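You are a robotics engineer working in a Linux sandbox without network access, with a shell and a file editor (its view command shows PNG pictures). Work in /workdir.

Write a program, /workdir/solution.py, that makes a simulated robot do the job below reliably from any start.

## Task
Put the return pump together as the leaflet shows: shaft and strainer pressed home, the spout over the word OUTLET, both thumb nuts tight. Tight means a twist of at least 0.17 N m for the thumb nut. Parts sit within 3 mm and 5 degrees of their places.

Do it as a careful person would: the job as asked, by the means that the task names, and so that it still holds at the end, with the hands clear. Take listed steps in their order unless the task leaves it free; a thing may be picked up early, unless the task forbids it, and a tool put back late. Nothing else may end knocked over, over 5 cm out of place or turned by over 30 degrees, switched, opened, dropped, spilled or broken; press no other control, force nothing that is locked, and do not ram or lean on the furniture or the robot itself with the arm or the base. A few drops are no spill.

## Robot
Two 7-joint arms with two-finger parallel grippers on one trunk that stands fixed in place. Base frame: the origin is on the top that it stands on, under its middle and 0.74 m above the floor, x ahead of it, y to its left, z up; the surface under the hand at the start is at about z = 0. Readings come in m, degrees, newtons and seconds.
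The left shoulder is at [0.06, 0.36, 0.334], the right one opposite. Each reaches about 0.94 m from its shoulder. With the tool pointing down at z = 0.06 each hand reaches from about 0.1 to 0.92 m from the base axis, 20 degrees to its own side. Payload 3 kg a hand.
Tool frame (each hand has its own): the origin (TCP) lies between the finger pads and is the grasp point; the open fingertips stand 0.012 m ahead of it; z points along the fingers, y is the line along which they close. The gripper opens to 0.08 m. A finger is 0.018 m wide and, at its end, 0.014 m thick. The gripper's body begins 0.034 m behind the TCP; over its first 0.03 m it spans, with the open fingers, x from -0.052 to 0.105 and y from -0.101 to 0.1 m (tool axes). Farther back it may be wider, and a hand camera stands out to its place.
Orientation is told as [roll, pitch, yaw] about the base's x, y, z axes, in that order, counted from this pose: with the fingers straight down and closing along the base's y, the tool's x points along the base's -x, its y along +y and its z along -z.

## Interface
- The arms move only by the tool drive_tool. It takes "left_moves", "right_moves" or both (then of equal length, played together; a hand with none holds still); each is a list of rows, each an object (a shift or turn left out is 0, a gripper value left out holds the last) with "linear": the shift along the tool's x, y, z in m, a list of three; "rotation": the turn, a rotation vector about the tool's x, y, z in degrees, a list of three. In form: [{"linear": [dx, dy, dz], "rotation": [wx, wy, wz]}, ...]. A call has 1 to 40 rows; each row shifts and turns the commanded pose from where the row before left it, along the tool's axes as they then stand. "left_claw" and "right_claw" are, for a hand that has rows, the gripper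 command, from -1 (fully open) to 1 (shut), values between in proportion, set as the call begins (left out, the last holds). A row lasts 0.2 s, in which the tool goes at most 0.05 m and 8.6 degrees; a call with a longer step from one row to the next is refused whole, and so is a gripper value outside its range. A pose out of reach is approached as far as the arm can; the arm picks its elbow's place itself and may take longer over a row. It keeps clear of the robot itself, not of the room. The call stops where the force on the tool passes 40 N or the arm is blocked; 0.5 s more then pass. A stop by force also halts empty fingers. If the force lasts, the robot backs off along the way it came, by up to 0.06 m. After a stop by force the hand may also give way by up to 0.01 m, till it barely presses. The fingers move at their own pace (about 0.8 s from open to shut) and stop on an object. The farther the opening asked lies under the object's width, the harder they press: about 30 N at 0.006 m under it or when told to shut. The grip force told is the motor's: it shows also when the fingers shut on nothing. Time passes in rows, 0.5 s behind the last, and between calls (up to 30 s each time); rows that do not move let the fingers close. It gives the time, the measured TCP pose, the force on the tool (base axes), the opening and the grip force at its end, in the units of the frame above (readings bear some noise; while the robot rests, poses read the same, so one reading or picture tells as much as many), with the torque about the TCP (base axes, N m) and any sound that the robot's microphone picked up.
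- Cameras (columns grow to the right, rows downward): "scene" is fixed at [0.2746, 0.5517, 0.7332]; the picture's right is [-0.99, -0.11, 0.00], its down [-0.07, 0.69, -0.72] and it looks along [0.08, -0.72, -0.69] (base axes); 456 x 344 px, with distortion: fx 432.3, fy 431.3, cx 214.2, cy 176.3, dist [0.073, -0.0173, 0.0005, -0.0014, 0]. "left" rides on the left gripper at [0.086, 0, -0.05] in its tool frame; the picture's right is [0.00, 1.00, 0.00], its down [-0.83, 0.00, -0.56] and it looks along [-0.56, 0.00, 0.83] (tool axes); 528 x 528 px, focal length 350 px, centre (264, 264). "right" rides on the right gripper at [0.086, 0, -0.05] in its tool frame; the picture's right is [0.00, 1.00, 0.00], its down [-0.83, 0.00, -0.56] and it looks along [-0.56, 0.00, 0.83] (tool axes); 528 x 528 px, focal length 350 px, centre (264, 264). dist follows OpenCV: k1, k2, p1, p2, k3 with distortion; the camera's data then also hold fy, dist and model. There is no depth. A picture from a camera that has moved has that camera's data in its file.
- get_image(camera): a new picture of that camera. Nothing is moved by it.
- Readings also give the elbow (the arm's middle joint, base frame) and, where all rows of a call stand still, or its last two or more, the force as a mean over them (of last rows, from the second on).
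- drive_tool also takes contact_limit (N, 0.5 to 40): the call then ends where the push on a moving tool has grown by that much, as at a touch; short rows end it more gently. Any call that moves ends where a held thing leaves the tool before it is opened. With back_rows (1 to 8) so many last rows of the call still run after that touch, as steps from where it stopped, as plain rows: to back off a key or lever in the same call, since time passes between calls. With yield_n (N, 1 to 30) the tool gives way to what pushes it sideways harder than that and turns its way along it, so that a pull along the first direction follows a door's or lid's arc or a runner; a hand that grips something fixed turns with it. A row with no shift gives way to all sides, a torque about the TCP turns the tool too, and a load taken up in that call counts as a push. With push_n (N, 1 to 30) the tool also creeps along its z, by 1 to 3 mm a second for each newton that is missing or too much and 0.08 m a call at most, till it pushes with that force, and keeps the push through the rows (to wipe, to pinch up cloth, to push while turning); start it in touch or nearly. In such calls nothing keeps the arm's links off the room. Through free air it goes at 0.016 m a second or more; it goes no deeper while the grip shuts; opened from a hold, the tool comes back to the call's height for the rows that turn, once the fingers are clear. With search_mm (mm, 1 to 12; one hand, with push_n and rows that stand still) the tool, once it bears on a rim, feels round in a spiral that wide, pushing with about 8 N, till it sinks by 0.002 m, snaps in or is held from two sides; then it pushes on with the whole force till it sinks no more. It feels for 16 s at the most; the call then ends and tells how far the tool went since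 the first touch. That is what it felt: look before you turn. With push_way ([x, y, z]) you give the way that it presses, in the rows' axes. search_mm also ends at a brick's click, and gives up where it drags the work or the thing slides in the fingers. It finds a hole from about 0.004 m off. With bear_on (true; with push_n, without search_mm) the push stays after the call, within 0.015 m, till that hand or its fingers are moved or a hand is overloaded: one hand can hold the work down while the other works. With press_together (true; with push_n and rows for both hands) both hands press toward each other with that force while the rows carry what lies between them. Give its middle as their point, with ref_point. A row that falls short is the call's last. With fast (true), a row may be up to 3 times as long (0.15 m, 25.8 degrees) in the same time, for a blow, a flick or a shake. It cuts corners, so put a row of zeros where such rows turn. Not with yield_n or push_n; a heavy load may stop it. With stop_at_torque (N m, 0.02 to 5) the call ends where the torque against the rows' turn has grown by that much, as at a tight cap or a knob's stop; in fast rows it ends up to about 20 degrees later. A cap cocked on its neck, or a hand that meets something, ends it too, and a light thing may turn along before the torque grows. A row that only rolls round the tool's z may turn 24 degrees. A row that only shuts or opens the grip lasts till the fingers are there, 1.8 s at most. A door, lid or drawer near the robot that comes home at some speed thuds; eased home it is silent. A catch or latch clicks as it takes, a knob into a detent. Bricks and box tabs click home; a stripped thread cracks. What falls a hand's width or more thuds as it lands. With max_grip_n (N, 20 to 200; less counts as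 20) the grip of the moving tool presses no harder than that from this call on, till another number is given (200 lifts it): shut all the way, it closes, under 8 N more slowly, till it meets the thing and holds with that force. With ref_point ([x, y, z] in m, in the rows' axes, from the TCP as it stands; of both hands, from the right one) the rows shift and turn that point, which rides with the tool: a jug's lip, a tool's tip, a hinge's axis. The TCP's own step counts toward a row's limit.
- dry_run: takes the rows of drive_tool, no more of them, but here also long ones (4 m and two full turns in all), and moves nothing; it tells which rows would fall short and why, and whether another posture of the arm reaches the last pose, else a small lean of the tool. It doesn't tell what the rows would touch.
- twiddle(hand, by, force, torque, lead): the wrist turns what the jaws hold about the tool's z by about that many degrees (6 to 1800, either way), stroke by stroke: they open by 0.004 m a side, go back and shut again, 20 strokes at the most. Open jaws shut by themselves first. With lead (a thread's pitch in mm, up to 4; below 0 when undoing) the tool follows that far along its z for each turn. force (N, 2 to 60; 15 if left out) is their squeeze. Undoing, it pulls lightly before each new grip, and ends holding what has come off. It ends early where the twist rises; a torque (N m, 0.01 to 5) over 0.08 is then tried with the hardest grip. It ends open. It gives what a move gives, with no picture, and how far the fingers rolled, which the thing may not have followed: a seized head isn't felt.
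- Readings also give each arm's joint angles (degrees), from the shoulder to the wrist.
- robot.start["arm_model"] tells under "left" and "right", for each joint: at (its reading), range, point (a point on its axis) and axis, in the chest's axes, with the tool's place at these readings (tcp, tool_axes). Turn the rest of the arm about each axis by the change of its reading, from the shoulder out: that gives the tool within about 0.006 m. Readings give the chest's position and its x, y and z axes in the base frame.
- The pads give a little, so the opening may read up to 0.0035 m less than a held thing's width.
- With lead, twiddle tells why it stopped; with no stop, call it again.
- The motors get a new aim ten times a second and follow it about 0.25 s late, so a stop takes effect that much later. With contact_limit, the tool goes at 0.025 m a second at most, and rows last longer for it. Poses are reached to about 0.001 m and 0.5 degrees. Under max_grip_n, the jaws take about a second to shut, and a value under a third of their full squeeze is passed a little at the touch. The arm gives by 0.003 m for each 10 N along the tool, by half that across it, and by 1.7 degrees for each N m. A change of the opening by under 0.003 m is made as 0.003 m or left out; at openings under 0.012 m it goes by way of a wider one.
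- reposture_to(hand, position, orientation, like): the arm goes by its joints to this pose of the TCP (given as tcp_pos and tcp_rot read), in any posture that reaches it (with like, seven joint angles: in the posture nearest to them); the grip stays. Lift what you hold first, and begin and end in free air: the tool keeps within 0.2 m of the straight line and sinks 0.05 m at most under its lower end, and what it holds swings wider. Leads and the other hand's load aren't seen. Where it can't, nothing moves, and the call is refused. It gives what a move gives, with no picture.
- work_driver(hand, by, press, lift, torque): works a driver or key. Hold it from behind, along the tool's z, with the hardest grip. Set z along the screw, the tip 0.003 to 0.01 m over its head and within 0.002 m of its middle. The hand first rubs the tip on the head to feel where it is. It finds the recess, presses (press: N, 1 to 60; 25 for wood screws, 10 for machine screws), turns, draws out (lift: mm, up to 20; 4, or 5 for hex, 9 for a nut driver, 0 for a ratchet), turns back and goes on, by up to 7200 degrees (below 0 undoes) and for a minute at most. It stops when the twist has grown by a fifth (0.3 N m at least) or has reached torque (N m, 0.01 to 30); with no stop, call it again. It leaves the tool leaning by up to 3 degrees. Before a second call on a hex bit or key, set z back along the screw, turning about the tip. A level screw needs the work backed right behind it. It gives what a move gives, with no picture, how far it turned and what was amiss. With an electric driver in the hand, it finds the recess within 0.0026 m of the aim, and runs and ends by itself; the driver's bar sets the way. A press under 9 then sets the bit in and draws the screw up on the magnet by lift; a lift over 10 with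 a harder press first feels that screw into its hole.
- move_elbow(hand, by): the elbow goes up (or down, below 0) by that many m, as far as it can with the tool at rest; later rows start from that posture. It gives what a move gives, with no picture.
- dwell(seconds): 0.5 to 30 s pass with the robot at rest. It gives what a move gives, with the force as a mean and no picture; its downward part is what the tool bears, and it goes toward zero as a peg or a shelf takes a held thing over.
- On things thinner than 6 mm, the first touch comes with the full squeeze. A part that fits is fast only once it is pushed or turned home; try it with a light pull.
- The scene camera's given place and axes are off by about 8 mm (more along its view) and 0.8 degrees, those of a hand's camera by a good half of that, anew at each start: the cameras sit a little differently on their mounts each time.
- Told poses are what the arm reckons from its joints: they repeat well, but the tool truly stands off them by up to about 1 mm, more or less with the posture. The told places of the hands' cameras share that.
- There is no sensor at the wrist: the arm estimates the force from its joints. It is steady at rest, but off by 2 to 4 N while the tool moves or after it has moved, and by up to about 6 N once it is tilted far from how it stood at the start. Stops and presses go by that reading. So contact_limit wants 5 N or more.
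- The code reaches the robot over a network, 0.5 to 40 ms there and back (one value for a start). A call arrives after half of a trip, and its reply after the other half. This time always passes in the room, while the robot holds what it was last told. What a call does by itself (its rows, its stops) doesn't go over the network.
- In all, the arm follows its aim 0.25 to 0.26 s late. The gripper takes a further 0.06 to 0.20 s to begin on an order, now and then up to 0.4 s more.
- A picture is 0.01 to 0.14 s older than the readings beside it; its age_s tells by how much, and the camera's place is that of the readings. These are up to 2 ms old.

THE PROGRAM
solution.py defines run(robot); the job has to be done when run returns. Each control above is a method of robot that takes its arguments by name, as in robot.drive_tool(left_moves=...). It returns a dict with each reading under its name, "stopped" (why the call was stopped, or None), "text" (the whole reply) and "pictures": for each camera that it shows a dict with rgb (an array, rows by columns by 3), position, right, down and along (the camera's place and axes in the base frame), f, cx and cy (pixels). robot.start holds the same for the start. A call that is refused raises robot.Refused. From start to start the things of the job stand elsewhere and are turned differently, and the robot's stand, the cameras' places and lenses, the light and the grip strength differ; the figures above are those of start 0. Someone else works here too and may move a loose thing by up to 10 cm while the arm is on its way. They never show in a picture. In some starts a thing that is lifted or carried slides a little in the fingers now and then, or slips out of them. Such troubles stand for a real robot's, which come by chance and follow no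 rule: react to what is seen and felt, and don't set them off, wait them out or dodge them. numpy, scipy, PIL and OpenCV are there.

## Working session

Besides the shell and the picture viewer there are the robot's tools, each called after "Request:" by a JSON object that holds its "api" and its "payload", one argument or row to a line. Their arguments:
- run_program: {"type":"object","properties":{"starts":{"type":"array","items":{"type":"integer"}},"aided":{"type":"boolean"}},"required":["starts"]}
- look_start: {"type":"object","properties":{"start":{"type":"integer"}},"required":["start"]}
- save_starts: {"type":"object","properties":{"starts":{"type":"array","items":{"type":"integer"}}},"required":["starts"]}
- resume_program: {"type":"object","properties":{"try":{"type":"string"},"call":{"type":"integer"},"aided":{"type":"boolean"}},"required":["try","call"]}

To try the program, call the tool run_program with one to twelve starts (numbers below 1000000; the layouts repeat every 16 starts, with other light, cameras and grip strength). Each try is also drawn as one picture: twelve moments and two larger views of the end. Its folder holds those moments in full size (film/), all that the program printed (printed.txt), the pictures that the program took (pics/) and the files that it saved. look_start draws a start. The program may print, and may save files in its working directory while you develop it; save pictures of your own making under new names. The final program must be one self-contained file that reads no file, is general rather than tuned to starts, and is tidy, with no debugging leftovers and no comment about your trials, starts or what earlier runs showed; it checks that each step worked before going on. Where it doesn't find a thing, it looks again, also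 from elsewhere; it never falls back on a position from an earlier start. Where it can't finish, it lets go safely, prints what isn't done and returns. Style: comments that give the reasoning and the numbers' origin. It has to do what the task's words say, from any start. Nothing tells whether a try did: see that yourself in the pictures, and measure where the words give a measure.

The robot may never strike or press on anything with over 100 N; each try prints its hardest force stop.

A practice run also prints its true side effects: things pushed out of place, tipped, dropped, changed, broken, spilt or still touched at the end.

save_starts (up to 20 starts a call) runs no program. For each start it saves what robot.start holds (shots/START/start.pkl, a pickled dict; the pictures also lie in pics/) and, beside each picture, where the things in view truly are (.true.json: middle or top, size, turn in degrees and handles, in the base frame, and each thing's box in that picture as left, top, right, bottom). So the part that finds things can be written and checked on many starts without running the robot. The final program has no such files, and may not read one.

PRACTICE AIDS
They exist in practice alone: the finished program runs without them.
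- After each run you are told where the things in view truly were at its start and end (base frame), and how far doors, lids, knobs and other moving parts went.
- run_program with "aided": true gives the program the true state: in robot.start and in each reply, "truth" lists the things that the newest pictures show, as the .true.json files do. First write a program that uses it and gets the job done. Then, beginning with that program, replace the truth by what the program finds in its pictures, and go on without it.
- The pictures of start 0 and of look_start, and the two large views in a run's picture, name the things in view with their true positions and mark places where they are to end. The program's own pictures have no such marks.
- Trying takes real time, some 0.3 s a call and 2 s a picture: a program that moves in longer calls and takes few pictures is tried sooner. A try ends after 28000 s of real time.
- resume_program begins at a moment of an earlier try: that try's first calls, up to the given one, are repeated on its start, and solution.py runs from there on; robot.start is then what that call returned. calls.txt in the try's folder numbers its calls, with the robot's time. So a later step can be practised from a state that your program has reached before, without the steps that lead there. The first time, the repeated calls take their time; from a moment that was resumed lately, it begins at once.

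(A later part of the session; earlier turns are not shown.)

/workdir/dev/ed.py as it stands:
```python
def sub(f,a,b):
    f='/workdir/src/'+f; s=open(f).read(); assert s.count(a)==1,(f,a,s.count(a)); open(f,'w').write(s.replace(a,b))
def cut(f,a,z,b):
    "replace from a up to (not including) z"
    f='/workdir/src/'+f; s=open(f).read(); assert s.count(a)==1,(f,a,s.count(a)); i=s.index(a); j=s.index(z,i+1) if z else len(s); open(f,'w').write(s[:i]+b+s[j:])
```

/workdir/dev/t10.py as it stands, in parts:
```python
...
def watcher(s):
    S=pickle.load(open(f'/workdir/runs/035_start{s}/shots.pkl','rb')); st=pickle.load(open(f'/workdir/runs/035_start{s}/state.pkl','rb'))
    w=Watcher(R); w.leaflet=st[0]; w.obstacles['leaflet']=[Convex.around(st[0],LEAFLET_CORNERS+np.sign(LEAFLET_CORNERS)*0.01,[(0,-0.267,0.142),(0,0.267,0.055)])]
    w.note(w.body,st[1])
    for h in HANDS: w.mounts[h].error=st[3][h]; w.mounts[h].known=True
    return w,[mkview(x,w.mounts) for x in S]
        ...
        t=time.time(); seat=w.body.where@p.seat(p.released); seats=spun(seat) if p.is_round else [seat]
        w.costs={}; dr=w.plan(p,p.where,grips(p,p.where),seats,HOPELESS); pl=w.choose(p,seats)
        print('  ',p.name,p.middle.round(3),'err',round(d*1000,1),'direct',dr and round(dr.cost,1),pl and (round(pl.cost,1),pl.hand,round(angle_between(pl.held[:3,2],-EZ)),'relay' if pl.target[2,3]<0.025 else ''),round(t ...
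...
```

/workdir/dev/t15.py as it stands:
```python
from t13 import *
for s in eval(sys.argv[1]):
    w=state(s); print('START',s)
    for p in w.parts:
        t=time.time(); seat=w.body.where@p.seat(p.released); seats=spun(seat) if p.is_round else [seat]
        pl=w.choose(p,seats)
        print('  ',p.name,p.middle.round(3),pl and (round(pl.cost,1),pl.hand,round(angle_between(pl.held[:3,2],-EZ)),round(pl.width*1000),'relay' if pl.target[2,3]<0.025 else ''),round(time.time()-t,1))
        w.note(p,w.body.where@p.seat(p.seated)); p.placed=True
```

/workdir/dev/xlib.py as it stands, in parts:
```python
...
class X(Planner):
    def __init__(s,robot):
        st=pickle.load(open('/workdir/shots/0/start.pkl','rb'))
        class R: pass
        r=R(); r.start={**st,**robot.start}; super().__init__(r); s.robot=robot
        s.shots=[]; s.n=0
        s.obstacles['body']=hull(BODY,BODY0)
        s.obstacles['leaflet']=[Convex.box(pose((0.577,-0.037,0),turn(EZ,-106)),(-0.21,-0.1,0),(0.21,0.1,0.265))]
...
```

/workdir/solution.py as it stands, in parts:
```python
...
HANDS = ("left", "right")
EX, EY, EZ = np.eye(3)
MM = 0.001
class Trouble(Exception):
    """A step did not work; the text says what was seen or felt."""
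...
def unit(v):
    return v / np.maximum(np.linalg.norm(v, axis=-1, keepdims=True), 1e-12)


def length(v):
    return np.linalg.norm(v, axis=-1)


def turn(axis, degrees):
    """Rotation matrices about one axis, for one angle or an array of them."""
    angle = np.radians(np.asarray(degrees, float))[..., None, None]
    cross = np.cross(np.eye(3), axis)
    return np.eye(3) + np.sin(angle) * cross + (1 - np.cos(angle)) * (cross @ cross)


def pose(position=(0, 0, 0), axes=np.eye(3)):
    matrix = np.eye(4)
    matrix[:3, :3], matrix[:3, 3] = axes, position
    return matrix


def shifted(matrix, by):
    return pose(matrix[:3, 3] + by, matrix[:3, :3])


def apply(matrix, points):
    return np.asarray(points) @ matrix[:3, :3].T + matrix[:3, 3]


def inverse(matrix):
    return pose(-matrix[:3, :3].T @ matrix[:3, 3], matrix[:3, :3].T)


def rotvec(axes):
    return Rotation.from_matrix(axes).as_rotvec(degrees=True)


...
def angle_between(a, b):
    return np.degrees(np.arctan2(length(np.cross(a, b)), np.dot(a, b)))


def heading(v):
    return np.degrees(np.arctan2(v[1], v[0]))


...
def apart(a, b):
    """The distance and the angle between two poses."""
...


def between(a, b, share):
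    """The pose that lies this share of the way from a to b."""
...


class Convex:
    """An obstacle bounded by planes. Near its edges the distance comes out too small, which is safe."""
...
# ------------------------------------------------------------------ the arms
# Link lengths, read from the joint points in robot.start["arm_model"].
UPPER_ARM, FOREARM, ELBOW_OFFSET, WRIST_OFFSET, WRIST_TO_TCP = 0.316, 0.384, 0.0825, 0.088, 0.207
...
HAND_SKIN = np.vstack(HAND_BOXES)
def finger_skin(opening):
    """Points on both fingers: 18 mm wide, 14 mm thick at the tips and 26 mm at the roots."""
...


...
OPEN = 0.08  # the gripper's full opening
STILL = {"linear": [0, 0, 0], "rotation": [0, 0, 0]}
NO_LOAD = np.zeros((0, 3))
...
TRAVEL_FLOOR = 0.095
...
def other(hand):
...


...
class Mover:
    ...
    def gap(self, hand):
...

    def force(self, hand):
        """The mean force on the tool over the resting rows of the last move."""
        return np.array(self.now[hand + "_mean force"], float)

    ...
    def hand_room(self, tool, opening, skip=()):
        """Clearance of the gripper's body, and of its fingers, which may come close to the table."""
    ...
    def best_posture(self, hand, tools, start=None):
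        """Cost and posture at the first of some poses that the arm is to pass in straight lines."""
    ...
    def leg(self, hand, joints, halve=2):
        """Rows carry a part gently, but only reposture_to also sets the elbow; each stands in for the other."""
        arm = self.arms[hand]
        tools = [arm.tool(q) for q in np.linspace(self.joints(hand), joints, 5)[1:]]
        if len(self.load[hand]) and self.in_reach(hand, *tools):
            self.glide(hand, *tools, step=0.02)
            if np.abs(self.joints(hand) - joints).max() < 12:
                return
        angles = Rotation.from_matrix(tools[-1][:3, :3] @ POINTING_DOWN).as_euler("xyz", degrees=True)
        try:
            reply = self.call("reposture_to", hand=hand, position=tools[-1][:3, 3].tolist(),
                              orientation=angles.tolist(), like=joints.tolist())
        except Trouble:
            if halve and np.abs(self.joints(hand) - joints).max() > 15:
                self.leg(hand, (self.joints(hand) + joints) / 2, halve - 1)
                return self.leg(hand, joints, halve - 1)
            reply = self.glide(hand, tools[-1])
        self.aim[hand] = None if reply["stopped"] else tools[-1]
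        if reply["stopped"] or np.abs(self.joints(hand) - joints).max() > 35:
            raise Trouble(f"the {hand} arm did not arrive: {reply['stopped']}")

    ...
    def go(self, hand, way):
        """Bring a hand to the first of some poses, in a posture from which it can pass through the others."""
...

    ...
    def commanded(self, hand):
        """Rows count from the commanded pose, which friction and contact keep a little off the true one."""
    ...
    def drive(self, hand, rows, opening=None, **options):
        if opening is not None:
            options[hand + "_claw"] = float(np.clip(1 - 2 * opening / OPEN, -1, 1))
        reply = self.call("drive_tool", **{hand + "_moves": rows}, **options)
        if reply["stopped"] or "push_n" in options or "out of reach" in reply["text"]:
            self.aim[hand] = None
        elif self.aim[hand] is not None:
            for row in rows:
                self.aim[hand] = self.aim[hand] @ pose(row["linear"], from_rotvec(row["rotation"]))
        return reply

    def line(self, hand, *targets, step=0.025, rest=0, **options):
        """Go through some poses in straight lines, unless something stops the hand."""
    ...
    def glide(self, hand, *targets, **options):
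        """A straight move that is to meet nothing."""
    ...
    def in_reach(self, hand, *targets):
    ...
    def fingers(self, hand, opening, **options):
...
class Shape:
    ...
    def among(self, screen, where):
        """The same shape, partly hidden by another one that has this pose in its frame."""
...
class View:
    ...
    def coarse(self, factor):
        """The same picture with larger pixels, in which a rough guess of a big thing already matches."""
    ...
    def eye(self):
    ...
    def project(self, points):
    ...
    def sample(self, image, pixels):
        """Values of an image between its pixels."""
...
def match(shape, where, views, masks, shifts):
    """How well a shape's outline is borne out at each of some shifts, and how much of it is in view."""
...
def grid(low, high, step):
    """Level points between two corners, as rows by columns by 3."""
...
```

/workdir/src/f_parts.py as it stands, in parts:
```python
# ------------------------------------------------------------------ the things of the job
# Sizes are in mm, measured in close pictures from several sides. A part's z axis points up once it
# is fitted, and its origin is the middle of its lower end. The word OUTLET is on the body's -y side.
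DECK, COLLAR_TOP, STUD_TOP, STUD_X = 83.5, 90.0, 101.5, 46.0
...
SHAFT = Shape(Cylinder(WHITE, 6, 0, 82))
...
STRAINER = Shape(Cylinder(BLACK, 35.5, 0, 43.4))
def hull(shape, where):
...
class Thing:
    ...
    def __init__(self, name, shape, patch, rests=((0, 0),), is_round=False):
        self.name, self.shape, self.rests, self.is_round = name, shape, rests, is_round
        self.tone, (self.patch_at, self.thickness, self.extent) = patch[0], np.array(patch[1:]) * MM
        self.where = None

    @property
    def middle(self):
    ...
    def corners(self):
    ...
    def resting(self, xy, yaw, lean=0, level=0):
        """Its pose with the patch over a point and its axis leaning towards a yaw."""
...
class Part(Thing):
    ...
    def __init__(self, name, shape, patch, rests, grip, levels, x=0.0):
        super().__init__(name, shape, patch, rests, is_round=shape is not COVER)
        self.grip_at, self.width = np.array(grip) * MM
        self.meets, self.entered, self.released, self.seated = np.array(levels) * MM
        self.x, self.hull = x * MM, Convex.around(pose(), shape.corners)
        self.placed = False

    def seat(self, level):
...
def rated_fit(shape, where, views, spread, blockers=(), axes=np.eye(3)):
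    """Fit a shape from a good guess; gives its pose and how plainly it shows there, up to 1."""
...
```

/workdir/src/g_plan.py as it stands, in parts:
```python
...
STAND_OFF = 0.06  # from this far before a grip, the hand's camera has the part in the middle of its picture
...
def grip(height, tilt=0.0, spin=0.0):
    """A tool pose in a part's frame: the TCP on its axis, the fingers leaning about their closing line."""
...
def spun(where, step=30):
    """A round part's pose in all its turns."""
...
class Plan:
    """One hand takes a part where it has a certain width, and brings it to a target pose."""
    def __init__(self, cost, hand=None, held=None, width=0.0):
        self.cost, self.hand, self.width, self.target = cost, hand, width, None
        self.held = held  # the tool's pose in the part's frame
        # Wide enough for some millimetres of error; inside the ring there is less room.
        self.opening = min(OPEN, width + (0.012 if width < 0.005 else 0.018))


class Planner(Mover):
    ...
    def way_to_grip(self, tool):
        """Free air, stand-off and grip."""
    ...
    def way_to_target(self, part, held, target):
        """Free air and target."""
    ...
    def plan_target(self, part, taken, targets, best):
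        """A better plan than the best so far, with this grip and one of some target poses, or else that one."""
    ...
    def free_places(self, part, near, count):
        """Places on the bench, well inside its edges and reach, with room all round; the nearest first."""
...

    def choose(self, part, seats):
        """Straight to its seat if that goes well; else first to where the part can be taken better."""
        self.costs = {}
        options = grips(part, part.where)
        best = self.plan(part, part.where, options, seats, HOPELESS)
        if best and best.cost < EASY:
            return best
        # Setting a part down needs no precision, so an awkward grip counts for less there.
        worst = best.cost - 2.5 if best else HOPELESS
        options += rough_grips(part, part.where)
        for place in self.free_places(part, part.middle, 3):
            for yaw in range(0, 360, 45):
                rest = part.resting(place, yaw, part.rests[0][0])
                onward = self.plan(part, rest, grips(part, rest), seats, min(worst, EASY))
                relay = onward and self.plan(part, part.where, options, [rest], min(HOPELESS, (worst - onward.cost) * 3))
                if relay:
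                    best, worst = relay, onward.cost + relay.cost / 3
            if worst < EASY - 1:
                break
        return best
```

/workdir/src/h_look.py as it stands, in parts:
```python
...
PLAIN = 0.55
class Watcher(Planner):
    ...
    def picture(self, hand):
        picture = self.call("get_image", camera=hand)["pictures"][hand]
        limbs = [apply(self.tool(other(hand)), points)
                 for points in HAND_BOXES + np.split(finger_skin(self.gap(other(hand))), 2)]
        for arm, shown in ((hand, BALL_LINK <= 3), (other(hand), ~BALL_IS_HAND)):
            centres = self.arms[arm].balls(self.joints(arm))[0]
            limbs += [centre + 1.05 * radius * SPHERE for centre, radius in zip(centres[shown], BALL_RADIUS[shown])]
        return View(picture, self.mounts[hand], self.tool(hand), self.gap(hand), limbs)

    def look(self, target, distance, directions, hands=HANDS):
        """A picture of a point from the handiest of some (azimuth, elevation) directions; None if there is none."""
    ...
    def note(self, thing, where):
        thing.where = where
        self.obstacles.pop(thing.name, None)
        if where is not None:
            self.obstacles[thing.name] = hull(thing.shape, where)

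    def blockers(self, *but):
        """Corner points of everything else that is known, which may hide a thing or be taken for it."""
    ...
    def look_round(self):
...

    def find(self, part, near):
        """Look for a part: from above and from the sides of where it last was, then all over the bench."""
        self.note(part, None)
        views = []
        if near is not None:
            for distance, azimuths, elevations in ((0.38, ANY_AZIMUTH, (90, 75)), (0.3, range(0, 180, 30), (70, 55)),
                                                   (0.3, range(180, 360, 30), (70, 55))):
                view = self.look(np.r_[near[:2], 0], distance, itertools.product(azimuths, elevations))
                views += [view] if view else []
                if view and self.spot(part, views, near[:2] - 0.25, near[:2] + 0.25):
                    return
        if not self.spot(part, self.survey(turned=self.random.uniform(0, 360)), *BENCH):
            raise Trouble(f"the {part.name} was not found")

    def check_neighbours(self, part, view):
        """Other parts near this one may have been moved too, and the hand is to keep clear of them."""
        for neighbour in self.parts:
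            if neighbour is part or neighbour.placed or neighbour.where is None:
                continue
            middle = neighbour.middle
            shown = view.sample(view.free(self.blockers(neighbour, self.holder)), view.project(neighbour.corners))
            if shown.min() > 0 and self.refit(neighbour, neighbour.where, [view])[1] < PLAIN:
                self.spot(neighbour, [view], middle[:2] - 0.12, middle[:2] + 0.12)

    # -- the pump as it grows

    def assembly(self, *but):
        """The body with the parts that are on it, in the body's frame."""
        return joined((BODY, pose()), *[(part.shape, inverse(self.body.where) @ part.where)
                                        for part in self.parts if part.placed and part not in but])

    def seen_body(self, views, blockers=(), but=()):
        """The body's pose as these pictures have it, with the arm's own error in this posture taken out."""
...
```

```bash
cd /workdir/dev && python - <<'E'
from ed import *
sub('g_plan.py','''        self.cost, self.hand, self.width, self.target = cost, hand, width, None
''','''        self.cost, self.hand, self.width = cost, hand, width
        self.target, self.is_relay = None, False
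''')
sub('g_plan.py','''                    best, worst = relay, onward.cost + relay.cost / 3
''','''                    best, worst, relay.is_relay = relay, onward.cost + relay.cost / 3, True
''')
sub('g_plan.py','''    def choose(self, part, seats):
        """Straight to its seat if that goes well; else first to where the part can be taken better."""
        self.costs = {}
''','''    def choose(self, part, seat):
        """Straight to its seat if that goes well; else first to where the part can be taken better."""
        self.costs, seats = {}, spun(seat) if part.is_round else [seat]
''')
sub('f_parts.py','''        self.placed = False
''','''        self.snaps = shape in (SHAFT, STRAINER)
        self.placed = False
''')
sub('f_parts.py','''        self.where = None

''','''        self.where = self.last_seen = None

''')
sub('h_look.py','''        if where is not None:
            self.obstacles[thing.name] = hull(thing.shape, where)
''','''        if where is not None:
            self.obstacles[thing.name], thing.last_seen = hull(thing.shape, where), thing.middle
''')
sub('h_look.py','''    def find(self, part, near):
''','''    def find(self, part):
''')
sub('h_look.py','''        self.note(part, None)
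        views = []
''','''        self.note(part, None)
        views, near = [], part.last_seen
''')
cut('h_look.py','    def check_neighbours','    # -- the pump as it grows','''    def still_there(self, part, view):
        """Refine a part's pose from close by; if it has been moved, search round there and say False."""
        where, score = self.refit(part, part.where, [view])
        shift, twist = apart(where, part.where)
        # Right where it is expected, less is needed to believe in it.
        if score > (0.35 if shift < 3 * MM else PLAIN) and shift < 8 * MM and twist < 15:
            self.note(part, where)
            return True
        if not self.spot(part, [view], part.middle[:2] - 0.13, part.middle[:2] + 0.13):
            self.note(part, None)
        return False

    def neighbours_moved(self, part, view):
        """Other parts near this one may have been moved too, and the hand is to keep clear of them."""
        moved = False
        for neighbour in self.parts:
            if neighbour is part or neighbour.placed or neighbour.where is None:
                continue
            middle = neighbour.middle
            shown = view.sample(view.free(self.blockers(neighbour, self.holder)), view.project(neighbour.corners))
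            if shown.min() > 0 and self.refit(neighbour, neighbour.where, [view])[1] < 0.35:
                self.spot(neighbour, [view], middle[:2] - 0.12, middle[:2] + 0.12)
                moved |= length(neighbour.middle - middle) > 8 * MM
        return moved

''')
E
sed -i 's/pl=w.choose(p,seats)/pl=w.choose(p,seat)/' t15.py t10.py
cat > ../src/i_carry.py <<'E'
# ------------------------------------------------------------------ taking, carrying and putting down
TOUCH = 7.0  # N; the force reading itself wanders by up to 4 N while the tool moves


class Carrier(Watcher):
    def __init__(self, robot):
        super().__init__(robot)
        self.carried = None  # the plan of the part that is in a hand

    def holds(self, part, plan):
        """The pads give by up to 3.5 mm; a part taken askew may also have twisted to a narrower side."""
        return (0.35 if plan.is_relay else 0.7) * part.width < self.gap(plan.hand) < plan.width + 4 * MM

    def reach(self, part):
        """Bring a hand to just before a grip, with a plan that suits where its own camera sees the part."""
        for _ in range(8):
            if part.where is None:
                self.find(part)
            plan = self.choose(part, self.body.where @ part.seat(part.released))
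            if plan is None:
                self.note(part, None)
                raise Trouble("no grip on it is in reach")
            hand = plan.hand
            self.go(hand, self.way_to_grip(part.where @ plan.held))
            self.fingers(hand, OPEN)
            view = self.picture(hand)
            if not self.still_there(part, view) or self.neighbours_moved(part, view):
                continue
            way = self.way_to_grip(part.where @ plan.held)
            if not self.in_reach(hand, *way):
                self.setbacks.append((hand, way[-1]))
                continue
            self.glide(hand, *way[:2], opening=plan.opening)
            if self.still_there(part, self.picture(hand)):
                return plan
            self.withdraw(hand)
        raise Trouble("it was not where the hand came to take it")

    def take(self, part):
        plan = self.reach(part)
        hand, tool = plan.hand, part.where @ plan.held
        self.line(hand, self.way_to_grip(tool)[1], tool, step=3 * MM, contact_limit=TOUCH + 3)
        if apart(self.tool(hand), tool)[0] < 3 * MM:
            self.fingers(hand, 0)
        if not self.holds(part, plan) or self.gap(hand) > plan.opening - 3 * MM:
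            self.setbacks.append((hand, tool))
            self.fingers(hand, plan.opening)
            raise Trouble("the fingers did not get hold of it")
        self.carried, self.load[hand] = plan, apply(inverse(plan.held), part.shape.corners[::3])
        self.note(part, None)
        # First straight up, out of the shaft's socket.
        self.glide(hand, shifted(tool, EZ * (0.025 if part is self.shaft else 0.01)), step=4 * MM)
        self.withdraw(hand)
        return plan

    def withdraw(self, hand, skip=(), rise=0.0):
        """Into free air: straight up if there is room for that, else back along the fingers first."""
        start, ways = self.commanded(hand), []
        for corner in (start, start @ pose((0, 0, -STAND_OFF))):
            lowest = apply(corner, np.vstack([finger_skin(OPEN), HAND_SKIN, self.load[hand]]))[:, 2].min()
            ways.append([corner, shifted(corner, EZ * max(TRAVEL_FLOOR - lowest, start[2, 3] + rise - corner[2, 3], 0))])
        rooms = [min(self.hand_room(between(a, b, share), self.gap(hand), skip)
                     for a, b in ((start, way[0]), way) for share in (0.4, 0.7, 1)) for way in ways]
        way = ways[1] if rooms[0] < 2 * MM and rooms[1] > rooms[0] + MM else ways[0]
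        if apart(start, way[-1])[0] > MM:
            self.glide(hand, *way, step=0.012)

    def carry(self, part, plan):
        """To free air above the plan's target."""
        way = self.way_to_target(part, plan.held, plan.target)
        self.go(plan.hand, way)
        if not self.in_reach(plan.hand, *way):
            self.setbacks.append((plan.hand, way[-1]))
            raise Trouble("the arm cannot bring it down there")
        self.glide(plan.hand, way[0])
        if not self.holds(part, plan):
            raise Trouble("it has left the fingers")

    def let_go(self, part, plan):
        """Take the load off the arm first, or it would spring on as the fingers open."""
        hand = plan.hand
        self.line(hand, self.tool(hand), step=MM)
        self.fingers(hand, max(self.gap(hand) + 0.011, 0.0125) if part is not self.ring else 0.0125)
        self.carried, self.load[hand] = None, NO_LOAD
        self.note(part, self.tool(hand) @ inverse(plan.held))
        self.withdraw(hand, [part.name], rise=STAND_OFF)

    def set_down(self, part, plan):
        self.carry(part, plan)
        tool = plan.target @ plan.held
        # It may have slid down in the fingers, so the last 20 mm are felt for.
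        self.glide(plan.hand, shifted(tool, EZ * 0.02), step=0.012)
        self.line(plan.hand, shifted(tool, -EZ * MM), step=1.5 * MM, contact_limit=TOUCH)
        self.let_go(part, plan)
        self.note(part, plan.target)
        self.still_there(part, self.picture(plan.hand))

    def recover(self, part):
        """After trouble: a part that is still held is put down, and both hands go up into free air."""
        plan = self.carried
        if plan and self.holds(part, plan):
            self.withdraw(plan.hand, rise=0.02)
            self.costs, best = {}, Plan(np.inf)
            for place, (lean, _) in itertools.product(self.free_places(part, self.tool(plan.hand)[:3, 3], 4), part.rests):
                rests = [part.resting(place, yaw, lean) for yaw in range(0, 360, 30)]
                best = self.plan_target(part, plan, rests, best)
            if best.hand is None:
                raise Trouble("there is no place to put it down")
            self.carried = best
            return self.set_down(part, best)
        if plan:
            part.last_seen = self.tool(plan.hand)[:3, 3]
            self.carried, self.load[plan.hand] = None, NO_LOAD
        for hand in HANDS:
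            self.withdraw(hand, [part.name])


E
cat > ../src/j_fit.py <<'E'
# ------------------------------------------------------------------ fitting a part to the pump
FIRM = 32.0  # N; push fits take up to 25 N, and the robot stops at 40 N
SIDEWAYS_GIVE = 0.15 * MM  # per N, as the arm itself gives across the tool


class Fitter(Carrier):
    def __init__(self, robot):
        super().__init__(robot)
        self.pump = None  # the body's pose, as the working hand's camera has it

    def over_seat(self, part, plan, level):
        """The tool pose that has the held part on its seat's axis, with its lower end at a level."""
        spin = self.body.where[:3, :3].T @ plan.target[:3, :3]
        return self.pump @ part.seat(level) @ pose(axes=spin) @ plan.held

    def level(self, plan):
        return (inverse(self.pump) @ self.tool(plan.hand) @ inverse(plan.held))[2, 3]

    def seen_in_hand(self, part, plan, views):
        """Between flat pads a part can only slide along them and swing about their closing line."""
        tool = self.tool(plan.hand)
        shape = part.shape.among(self.assembly(), plan.held @ inverse(tool) @ self.body.where)
        slides = grid((-0.012, -0.012), (0.012, 0.012), 1.5 * MM).reshape(-1, 3)[:, [0, 2, 1]] @ tool[:3, :3].T
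        swings = np.arange(-20, 21, 5)
        guesses = [tool @ pose(axes=turn(EY, swing)) @ inverse(plan.held) for swing in swings]
        small = [view.coarse(2) for view in views]
        masks = [view.free(within=length(view.eye[:3, 3] - tool[:3, 3]) + 0.02) for view in small]
        scores = np.array([match(part.shape, guess, small, masks, slides)[0] for guess in guesses])
        swing, slide = np.unravel_index((scores - 6 * length(slides) - np.abs(swings[:, None]) / 300).argmax(), scores.shape)
        spread = [2.5 * MM, 0.5 * MM, 2.5 * MM, 1, 5, 1.5]
        kept, moved = [rated_fit(shape, guess, views, spread, axes=tool[:3, :3])
                       for guess in (tool @ inverse(plan.held), shifted(guesses[swing], slides[slide]))]
        return moved if moved[1] > kept[1] + 0.03 else kept

    def take_aim(self, part, plan, from_aside):
        """Part and pump are seen in the same pictures, so that the errors of arm and camera drop out."""
        hand = plan.hand
        views = [self.picture(hand)]
        if not self.holds(part, plan):
            raise Trouble("it has left the fingers")
        middle = apply(self.tool(hand) @ inverse(plan.held), part.shape.middle)
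        self.pump = self.seen_body(views, [apply(self.tool(hand) @ inverse(plan.held), part.shape.corners)])
        if from_aside:
            # The hand's own camera sees a swing about the closing line end on; the other one sees it from the side.
            across = heading(self.tool(hand)[:3, 1])
            directions = itertools.product([across + side + skew for side in (0, 180) for skew in (-45, -25, 25, 45)],
                                           (15, 30))
            view = self.look(middle - EZ * 0.02, 0.21, directions, [other(hand)])
            if view:
                body = self.seen_body([view], [apply(self.tool(hand) @ inverse(plan.held), part.shape.corners)])
                view.told = self.pump @ inverse(body) @ view.told
                views.append(view)
        where, score = self.seen_in_hand(part, plan, views)
        if score > 0.3:
            plan.held = inverse(where) @ self.tool(hand)
        return score

    def enter(self, part, plan, feel):
        """Lower a part until it is plainly in; gives the force reading in free air, or None if it stands on a rim."""
        hand = plan.hand
        self.glide(hand, self.over_seat(part, plan, max(part.meets, COLLAR_TOP * MM) + 6 * MM), step=4 * MM)
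        self.glide(hand, self.over_seat(part, plan, part.meets + 4 * MM), step=4 * MM, rest=3)
        free = self.force(hand)
        goal = part.entered - 3 * MM * (part is not self.ring)
        self.line(hand, self.over_seat(part, plan, goal), step=MM, contact_limit=TOUCH, rest=3)
        if feel and self.level(plan) > part.entered and part is not self.ring:
            self.drive(hand, [STILL], push_n=8, push_way=(-self.tool(hand)[2, :3]).tolist(), search_mm=4)
        self.drive(hand, [STILL] * 3)
        return free if self.level(plan) < part.entered + 2 * MM * (part is self.ring) else None

    def press(self, part, plan, free):
        """Push on in short steps, giving way sideways, until it snaps in or the force rises over its friction."""
        hand, heard, friction = plan.hand, len(self.sounds), 0.0
        for _ in range(50):
            force, left = self.force(hand) - free, self.level(plan) - part.released
            if left > 4 * MM:
                friction = max(friction, force[2])
            limit = FIRM if part.snaps or left > 4 * MM else min(FIRM, friction + 5)
            if force[2] > limit or left < (-4 * MM if part.snaps else 0) or (part.snaps and "snap" in self.sounds[heard:]):
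                break
            sideways = force * (1, 1, 0)
            give = unit(sideways) * np.clip(length(sideways) - 2, 0, 6) * SIDEWAYS_GIVE
            # The arm gives by 1 mm for every 4 to 5 N, so a stride that meets a stop adds that much force.
            stride = np.clip(min(left - 5 * MM, (38 - force[2]) / 5 * MM), MM, 5 * MM)
            self.line(hand, shifted(self.commanded(hand), give - EZ * stride), step=MM, rest=3)
        return self.level(plan) < part.released + 2 * MM

    def mount(self, part, plan):
        hand = plan.hand
        self.carry(part, plan)
        for attempt in range(4):
            if attempt == 0:
                self.take_aim(part, plan, False)
            self.glide(hand, self.over_seat(part, plan, max(part.meets, COLLAR_TOP * MM) + 12 * MM), step=6 * MM)
            if self.take_aim(part, plan, True) < 0.3:
                continue
            free = self.enter(part, plan, feel=attempt > 0)
            if free is not None and (part is self.ring or self.press(part, plan, free)):
                return self.let_go(part, plan)
            self.glide(hand, shifted(self.tool(hand), EZ * max(0, part.meets + 6 * MM - self.level(plan))), step=3 * MM)
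        self.setbacks.append((hand, plan.target @ plan.held))
        raise Trouble("it does not go onto its seat")

    def confirm(self, part, hand, level):
        """See that a part sits at a level on its seat; in doubt, from two more sides."""
        guess = part.seat(level)
        views = [self.picture(hand)]
        for azimuths in (range(0, 180, 30), range(180, 360, 30), None):
            where, score = self.seen_on_pump(part, views, guess, [1.5 * MM, 1.5 * MM, 2 * MM, 2, 2, 2 * (not part.is_round)])
            shift = length(apply(where, part.shape.middle) - apply(guess, part.shape.middle))
            if score > 0.4 and shift < 2.5 * MM and angle_between(where[:3, 2], EZ) < 5:
                part.placed = True
                return self.note(part, self.body.where @ guess)
            if azimuths:
                view = self.look(apply(self.body.where @ guess, part.shape.corners[-1] * EZ), 0.17,
                                 itertools.product(azimuths, (40, 55)))
                views += [view] if view else []
        self.note(part, None)
        raise Trouble("it does not show on its seat")

    def fit_part(self, part):
        for _ in range(10):
            try:
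                plan = self.take(part)
                if plan.is_relay:
                    self.set_down(part, plan)
                    continue
                self.mount(part, plan)
                return self.confirm(part, plan.hand, part.released if part in self.nuts else part.seated)
            except Trouble as trouble:
                print(f"{part.name}: {trouble}; trying again")
                self.recover(part)
        raise Trouble(f"the {part.name} could not be fitted")


E
cat > ../src/k_screw.py <<'E'
# ------------------------------------------------------------------ the thumb nuts
PITCH = 1.0 * MM  # from how far a nut sinks with each turn
# The fingers close across the line of the studs; rolled further than this they would meet the cover's intake.
SWING = 50


class Screwer(Fitter):
    def reach_nut(self, nut):
        """Bring open fingers down round a nut's head, and give the hand."""
        options = []
        for hand, spin in itertools.product(HANDS, (0, 180)):
            held = grip(32 * MM, 0, spin)
            rolls = [nut.where @ held @ pose(axes=turn(EZ, roll)) for roll in (-SWING, 0, SWING, 0)]
            way = [shifted(rolls[-1], EZ * STAND_OFF)] + rolls
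            options.append((self.best_posture(hand, way)[0], hand, held, way))
        _, hand, held, way = min(options, key=lambda option: option[0])
        self.go(hand, way)
        self.glide(hand, way[0], opening=0.036)
        seat = inverse(self.body.where) @ nut.where
        tool = self.seen_body([self.picture(hand)]) @ seat @ held
        self.line(hand, shifted(tool, EZ * STAND_OFF), tool, step=4 * MM, contact_limit=TOUCH + 3)
        if apart(self.tool(hand), tool)[0] > 3 * MM:
            raise Trouble(f"the fingers met something beside the {nut.name}")
        self.line(hand, tool)
        return hand

    def roll(self, hand, degrees, step, **options):
        """Turn about the fingers, sinking as the thread does when they are shut."""
        count = int(np.ceil(abs(degrees) / step))
        row = {"linear": [0, 0, 0], "rotation": [0, 0, degrees / count]}
        return self.drive(hand, [row] * count, **options)

    def run_down(self, nut, level):
        """Spin a nut down its stud, stroke by stroke, until its lower end is at a level."""
        hand = self.reach_nut(nut)
        middle, start = self.commanded(hand), nut.where[2, 3]
        strokes = int(round((start - level) / PITCH * 360 / (2 * SWING)))
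        for k in range(strokes):
            self.line(hand, shifted(middle, -EZ * (start - level) * k / strokes) @ pose(axes=turn(EZ, -SWING)), turn_step=20)
            self.fingers(hand, 0)
            self.roll(hand, 2 * SWING, 20)
            self.fingers(hand, 0.034)
        self.line(hand, shifted(middle, -EZ * (start - level)), turn_step=20)
        self.withdraw(hand, [nut.name], rise=STAND_OFF)
        self.confirm(nut, hand, level)


E
python - <<'E'
from ed import *
sub('k_screw.py','''            self.line(hand, shifted(middle, -EZ * (start - level) * k / strokes) @ pose(axes=turn(EZ, -SWING)), turn_step=20)
''','''            self.line(hand, shifted(middle, -EZ * (start - level) * k / strokes) @ pose(axes=turn(EZ, -SWING)))
''')
sub('k_screw.py',', turn_step=20)',')')
E
cat > dlib.py <<'E'
# ---- dev wrappers
import pickle,time,os,traceback
np.set_printoptions(suppress=True,linewidth=190,precision=4)
def mmv(v): return (np.asarray(v)*1000).round(1)
class Dev:
    n=0; true=(); tag=''
    def log(s,*a):
        with open('log.txt','a') as f: print(s.n,round(s.now['time']),*a,file=f)
    def call(s,control,**a):
        try: r=super().call(control,**a)
        except Trouble as e: s.log('REFUSED',control,str(e)[:150]); raise
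        s.n+=1
        if 'truth' in r and control=='get_image': s.true=r['truth']
        if control=='drive_tool':
            h='left' if 'left_moves' in a else 'right'
            if r['stopped'] or 'heard' in r or 'push_n' in a or s.tag: s.log('   ',s.tag,h,mmv(s.tool(h)[:3,3]),'F',s.now.get(h+'_mean force') if h+'_mean force' in r else ('inst',s.now[h+'_force']),'gap',s.gap(h),(r['stopped'] or '')[:90],r.get('heard',''),r['text'][-300:].replace('\n','|') if 'push_n' in a else '')
        elif control=='reposture_to' and r['stopped']: s.log('   repost',r['stopped'])
        return r
    def picture(s,hand):
        v=super().picture(hand); s.shots=getattr(s,'shots',[])
        s.shots.append((hand,s.now['pictures'][hand],{k:x for k,x in s.now.items() if k not in('pictures','arm_model','text')},s.n)); return v
    def dump(s): pickle.dump(s.shots,open('shots.pkl','wb')); pickle.dump(getattr(s,'events',[]),open('events.pkl','wb'))
    def event(s,*a): s.events=getattr(s,'events',[])+[(s.n,len(s.shots))+copy.deepcopy(a)]
    def vs(s,part,where):
        c=apply(where,part.shape.middle)
        T=[t for t in s.true if part.name.split()[-1] in t['name']]
        if not T: return f'est {mmv(c)} no truth'
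        t=min(T,key=lambda t:length(c-t['centre']))
        return f"est {mmv(c)} tilt {angle_between(where[:3,2],EZ):.1f} | true-est {mmv(t['centre']-c)} tilt {t['tilt']} z {t['foot_top_z']}"
    def choose(s,part,seat):
        p=super().choose(part,seat); s.log('PLAN',part.name,mmv(part.middle),p and (round(p.cost,1),p.hand,'tilt',round(angle_between(p.held[:3,2],-EZ)),'camera up' if (p.target@p.held)[2,0]>0 else 'camera down','w',round(p.width*1000),'relay' if p.is_relay else '',mmv(p.target[:3,3]))); return p
    def refit(s,part,where,views):
        w,sc=super().refit(part,where,views); s.log('  refit',part.name,round(sc,2),s.vs(part,w),'shot',len(s.shots)-1); s.event('refit',part.name,where,w); return w,sc
    def spot(s,part,views,lo,hi):
        r=super().spot(part,views,lo,hi); s.log('  spot',part.name,r and s.vs(part,part.where)); return r
    def seen_in_hand(s,part,plan,views):
        if len(views)>1:
            w,sc=super().seen_in_hand(part,plan,views[:1]); s.log('  inhand own',round(sc,2),s.vs(part,w))
        w,sc=super().seen_in_hand(part,plan,views); prior=s.tool(plan.hand)@inverse(plan.held); R=s.tool(plan.hand)[:3,:3]
        s.log('  inhand',len(views),round(sc,2),s.vs(part,w),'moved(tool)',mmv((w-prior)[:3,3]@R),(rotvec(w[:3,:3]@prior[:3,:3].T)@R).round(1),'pump',mmv((s.pump-s.body.where)[:3,3]),'shot',len(s.shots)-1)
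        s.event('inhand',part.name,prior,w,len(views),s.pump); return w,sc
    def seen_on_pump(s,part,views,guess,spread):
        w,sc=super().seen_on_pump(part,views,guess,spread); s.log('  onpump',part.name,len(views),round(sc,2),mmv((w-guess)[:3,3]),s.vs(part,s.body.where@w),'shot',len(s.shots)-1); s.event('onpump',part.name,guess,w); return w,sc
    def enter(s,part,plan,feel):
        s.tag='enter'
        try: r=super().enter(part,plan,feel)
        finally: s.tag=''
        s.log('  ENTER',r is not None,'level',mmv(s.level(plan)),'off',mmv((s.tool(plan.hand)-s.over_seat(part,plan,s.level(plan)))[:2,3])); return r
    def press(s,part,plan,free):
        s.tag='press'
        try: r=super().press(part,plan,free)
        finally: s.tag=''
        s.log('  PRESS',r,'level',mmv(s.level(plan))); return r
    def recover(s,part): s.log('RECOVER',traceback.format_exc().strip().split('\n')[-1]); return super().recover(part)
    def checkpoint(s,name):
        s.log('CHECKPOINT',name,'cpu',round(time.process_time()))
        pickle.dump(dict(things=[(t.where,t.last_seen,getattr(t,'placed',0)) for t in [s.body,s.holder]+s.parts],leaflet=s.leaflet,obs=[(p.normals,p.offsets,p.top) for p in s.obstacles['leaflet']],mounts={h:s.mounts[h].error for h in HANDS}),open(f'cp_{name}.pkl','wb')); s.dump()
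    def restore(s,f):
        c=pickle.load(open(f,'rb')); s.shots=[]
        for t,(w,l,p) in zip([s.body,s.holder]+s.parts,c['things']): s.note(t,w); t.last_seen=l; t.placed=p
        s.leaflet=c['leaflet']; s.obstacles['leaflet']=[Convex(pose(),*o) for o in c['obs']]
        for h in HANDS: s.mounts[h].error=c['mounts'][h]; s.mounts[h].known=True
class Resumed:
    def __init__(s,robot): s.r=robot; s.start={**pickle.load(open('/workdir/shots/0/start.pkl','rb')),**robot.start}
    def __getattr__(s,k): return getattr(s.r,k)
E
cat > x5.py <<'E'
class D(Dev,Screwer): pass
def run(robot):
    m=D(robot)
    try:
        m.look_round(); m.checkpoint('look')
        for k,p in enumerate(m.parts[:6]):
            m.fit_part(p); m.checkpoint(str(k))
            if p in m.nuts: m.run_down(p,0.0935); m.checkpoint(f'{k}d')
        print('done')
    except Exception as e: m.log(traceback.format_exc()); print('FAILED',repr(e))
    finally: m.dump()
E
sh d.sh x5; cd /workdir; python -m pyflakes solution.py 2>/dev/null | head
```

```text
(no output)
```

Request:
{"api": "run_program", "payload": {
  "starts": [1,3,5,7],
  "aided": true
}}

```text
start 1: the program ran to its end; ended at 332 s after 196 calls; force stops 0; side effects: rp shaft is still touched; picture: runs/037_start1/film.png
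truly, at the start (base frame, m): impeller middle [0.459, 0.158, 0.033], turned 159.0 degrees; orange seal ring middle [0.12, 0.164, 0.021], turned -106.0 degrees; blue pump cover middle [0.392, -0.161, 0.021], turned 116.0 degrees; ceramic shaft middle [0.146, 0.254, 0.051], turned -106.0 degrees; thumb nut middle [0.248, -0.341, 0.013], turned 43.0 degrees; thumb nut middle [0.398, -0.494, 0.013], turned -46.0 degrees; intake strainer middle [0.224, -0.225, 0.018], turned 157.0 degrees; leaflet middle [0.578, -0.157, 0.133], turned -91.0 degrees
truly, at the end (base frame, m): impeller middle [0.459, 0.158, 0.033], turned 159.0 degrees; orange seal ring middle [0.12, 0.164, 0.021], turned -106.0 degrees; blue pump cover middle [0.392, -0.161, 0.021], turned 116.0 degrees; ceramic shaft middle [0.291, -0.02, 0.163], turned -90.0 degrees; thumb nut middle [0.248, -0.341, 0.013], turned 43.0 degrees; thumb nut middle [0.398, -0.494, 0.013], turned -46.0 degrees; intake strainer middle [0.224, -0.225, 0.018], turned 157.0 degrees; pump parts holder middle [0.13, 0.198, 0.014], turned -106.0 degrees; leaflet middle [0.578, -0.157, 0.133], turned -91.0 degrees
shaft: it does not go onto its seat; trying again
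FAILED Trouble('there is no place to put it down')

start 3: the program ran to its end; ended at 1114 s after 630 calls; force stops 0; side effects: none; picture: runs/037_start3/film.png
truly, at the start (base frame, m): impeller middle [0.294, 0.348, 0.033], turned -131.0 degrees; orange seal ring middle [0.153, 0.472, 0.021], turned -116.0 degrees; blue pump cover middle [0.294, -0.034, 0.021], turned 11.0 degrees; ceramic shaft middle [0.194, 0.555, 0.051], turned -116.0 degrees; thumb nut middle [0.369, -0.19, 0.013], turned 103.0 degrees; thumb nut middle [0.27, -0.142, 0.013], turned 19.0 degrees; intake strainer middle [0.191, -0.249, 0.018], turned 74.0 degrees
truly, at the end (base frame, m): orange seal ring middle [0.178, 0.487, 0.017], turned -147.0 degrees; blue pump cover middle [0.294, -0.034, 0.021], turned 11.0 degrees; thumb nut middle [0.369, -0.19, 0.013], turned 103.0 degrees; thumb nut middle [0.27, -0.142, 0.013], turned 19.0 degrees; intake strainer middle [0.191, -0.249, 0.018], turned 74.0 degrees; pump parts holder middle [0.167, 0.506, 0.014], turned -117.0 degrees; leaflet middle [0.512, 0.311, 0.133], turned -85.0 degrees; rod holder middle [0.205, -0.84, 0.014], turned -90.0 degrees
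seal ring: the fingers did not get hold of it; trying again
seal ring: the fingers did not get hold of it; trying again
seal ring: the fingers did not get hold of it; trying again
seal ring: it was not where the hand came to take it; trying again
seal ring: it was not where the hand came to take it; trying again
seal ring: it was not where the hand came to take it; trying again
seal ring: the fingers did not get hold of it; trying again
seal ring: the fingers did not get hold of it; trying again
seal ring: the fingers did not get hold of it; trying again
seal ring: the fingers did not get hold of it; trying again
FAILED Trouble('the seal ring could not be fitted')

start 5: the program ran to its end; ended at 178 s after 102 calls; force stops 0; side effects: rp shaft is still touched; picture: runs/037_start5/film.png
truly, at the start (base frame, m): impeller middle [0.353, 0.256, 0.033], turned 103.0 degrees; orange seal ring middle [0.215, 0.32, 0.021], turned -85.0 degrees; blue pump cover middle [0.437, -0.024, 0.021], turned -79.0 degrees; ceramic shaft middle [0.207, 0.413, 0.051], turned -85.0 degrees; thumb nut middle [0.168, 0.04, 0.013], turned 136.0 degrees; thumb nut middle [0.36, -0.229, 0.013], turned 160.0 degrees; intake strainer middle [0.281, -0.266, 0.018], turned 120.0 degrees; leaflet middle [0.62, -0.053, 0.133], turned -93.0 degrees
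truly, at the end (base frame, m): orange seal ring middle [0.215, 0.32, 0.021], turned -85.0 degrees; blue pump cover middle [0.437, -0.024, 0.021], turned -79.0 degrees; ceramic shaft middle [0.207, 0.413, 0.157], turned -85.0 degrees; thumb nut middle [0.168, 0.04, 0.013], turned 136.0 degrees; thumb nut middle [0.36, -0.229, 0.013], turned 160.0 degrees; intake strainer middle [0.281, -0.266, 0.018], turned 120.0 degrees; pump parts holder middle [0.212, 0.355, 0.014], turned -85.0 degrees
shaft: no clear way for the left arm; trying again
FAILED Trouble('there is no place to put it down')

start 7: the program ran to its end; ended at 1081 s after 730 calls; force stops 0; side effects: none; picture: runs/037_start7/film.png
truly, at the start (base frame, m): impeller middle [0.28, 0.238, 0.033], turned 44.0 degrees; orange seal ring middle [0.373, 0.315, 0.021], turned -104.0 degrees; blue pump cover middle [0.19, -0.033, 0.021], turned -95.0 degrees; ceramic shaft middle [0.396, 0.405, 0.051], turned -104.0 degrees; thumb nut middle [0.25, -0.134, 0.013], turned 48.0 degrees; thumb nut middle [0.162, 0.083, 0.013], turned 65.0 degrees; intake strainer middle [0.28, -0.051, 0.018], turned -111.0 degrees; leaflet middle [0.518, 0.004, 0.133], turned -73.0 degrees; pump parts holder middle [0.382, 0.349, 0.014], turned -104.0 degrees
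truly, at the end (base frame, m): impeller middle [0.29, 0.08, 0.075], turned 44.0 degrees; orange seal ring middle [0.29, 0.079, 0.086], turned 178.0 degrees; blue pump cover middle [0.274, 0.081, 0.109], turned -90.0 degrees; ceramic shaft middle [0.29, 0.08, 0.072], turned -133.0 degrees; thumb nut middle [0.29, 0.126, 0.117], turned 45.0 degrees; thumb nut middle [0.162, 0.083, 0.013], turned 65.0 degrees; intake strainer middle [0.28, -0.051, 0.018], turned -111.0 degrees
first thumb nut: the right hand did not arrive: out of reach; trying again
first thumb nut: the first thumb nut was not found; trying again
first thumb nut: the first thumb nut was not found; trying again
first thumb nut: no grip on it is in reach; trying again
first thumb nut: the first thumb nut was not found; trying again
first thumb nut: the first thumb nut was not found; trying again
first thumb nut: the first thumb nut was not found; trying again
first thumb nut: the first thumb nut was not found; trying again
first thumb nut: the first thumb nut was not found; trying again
FAILED Trouble('the first thumb nut could not be fitted')
```

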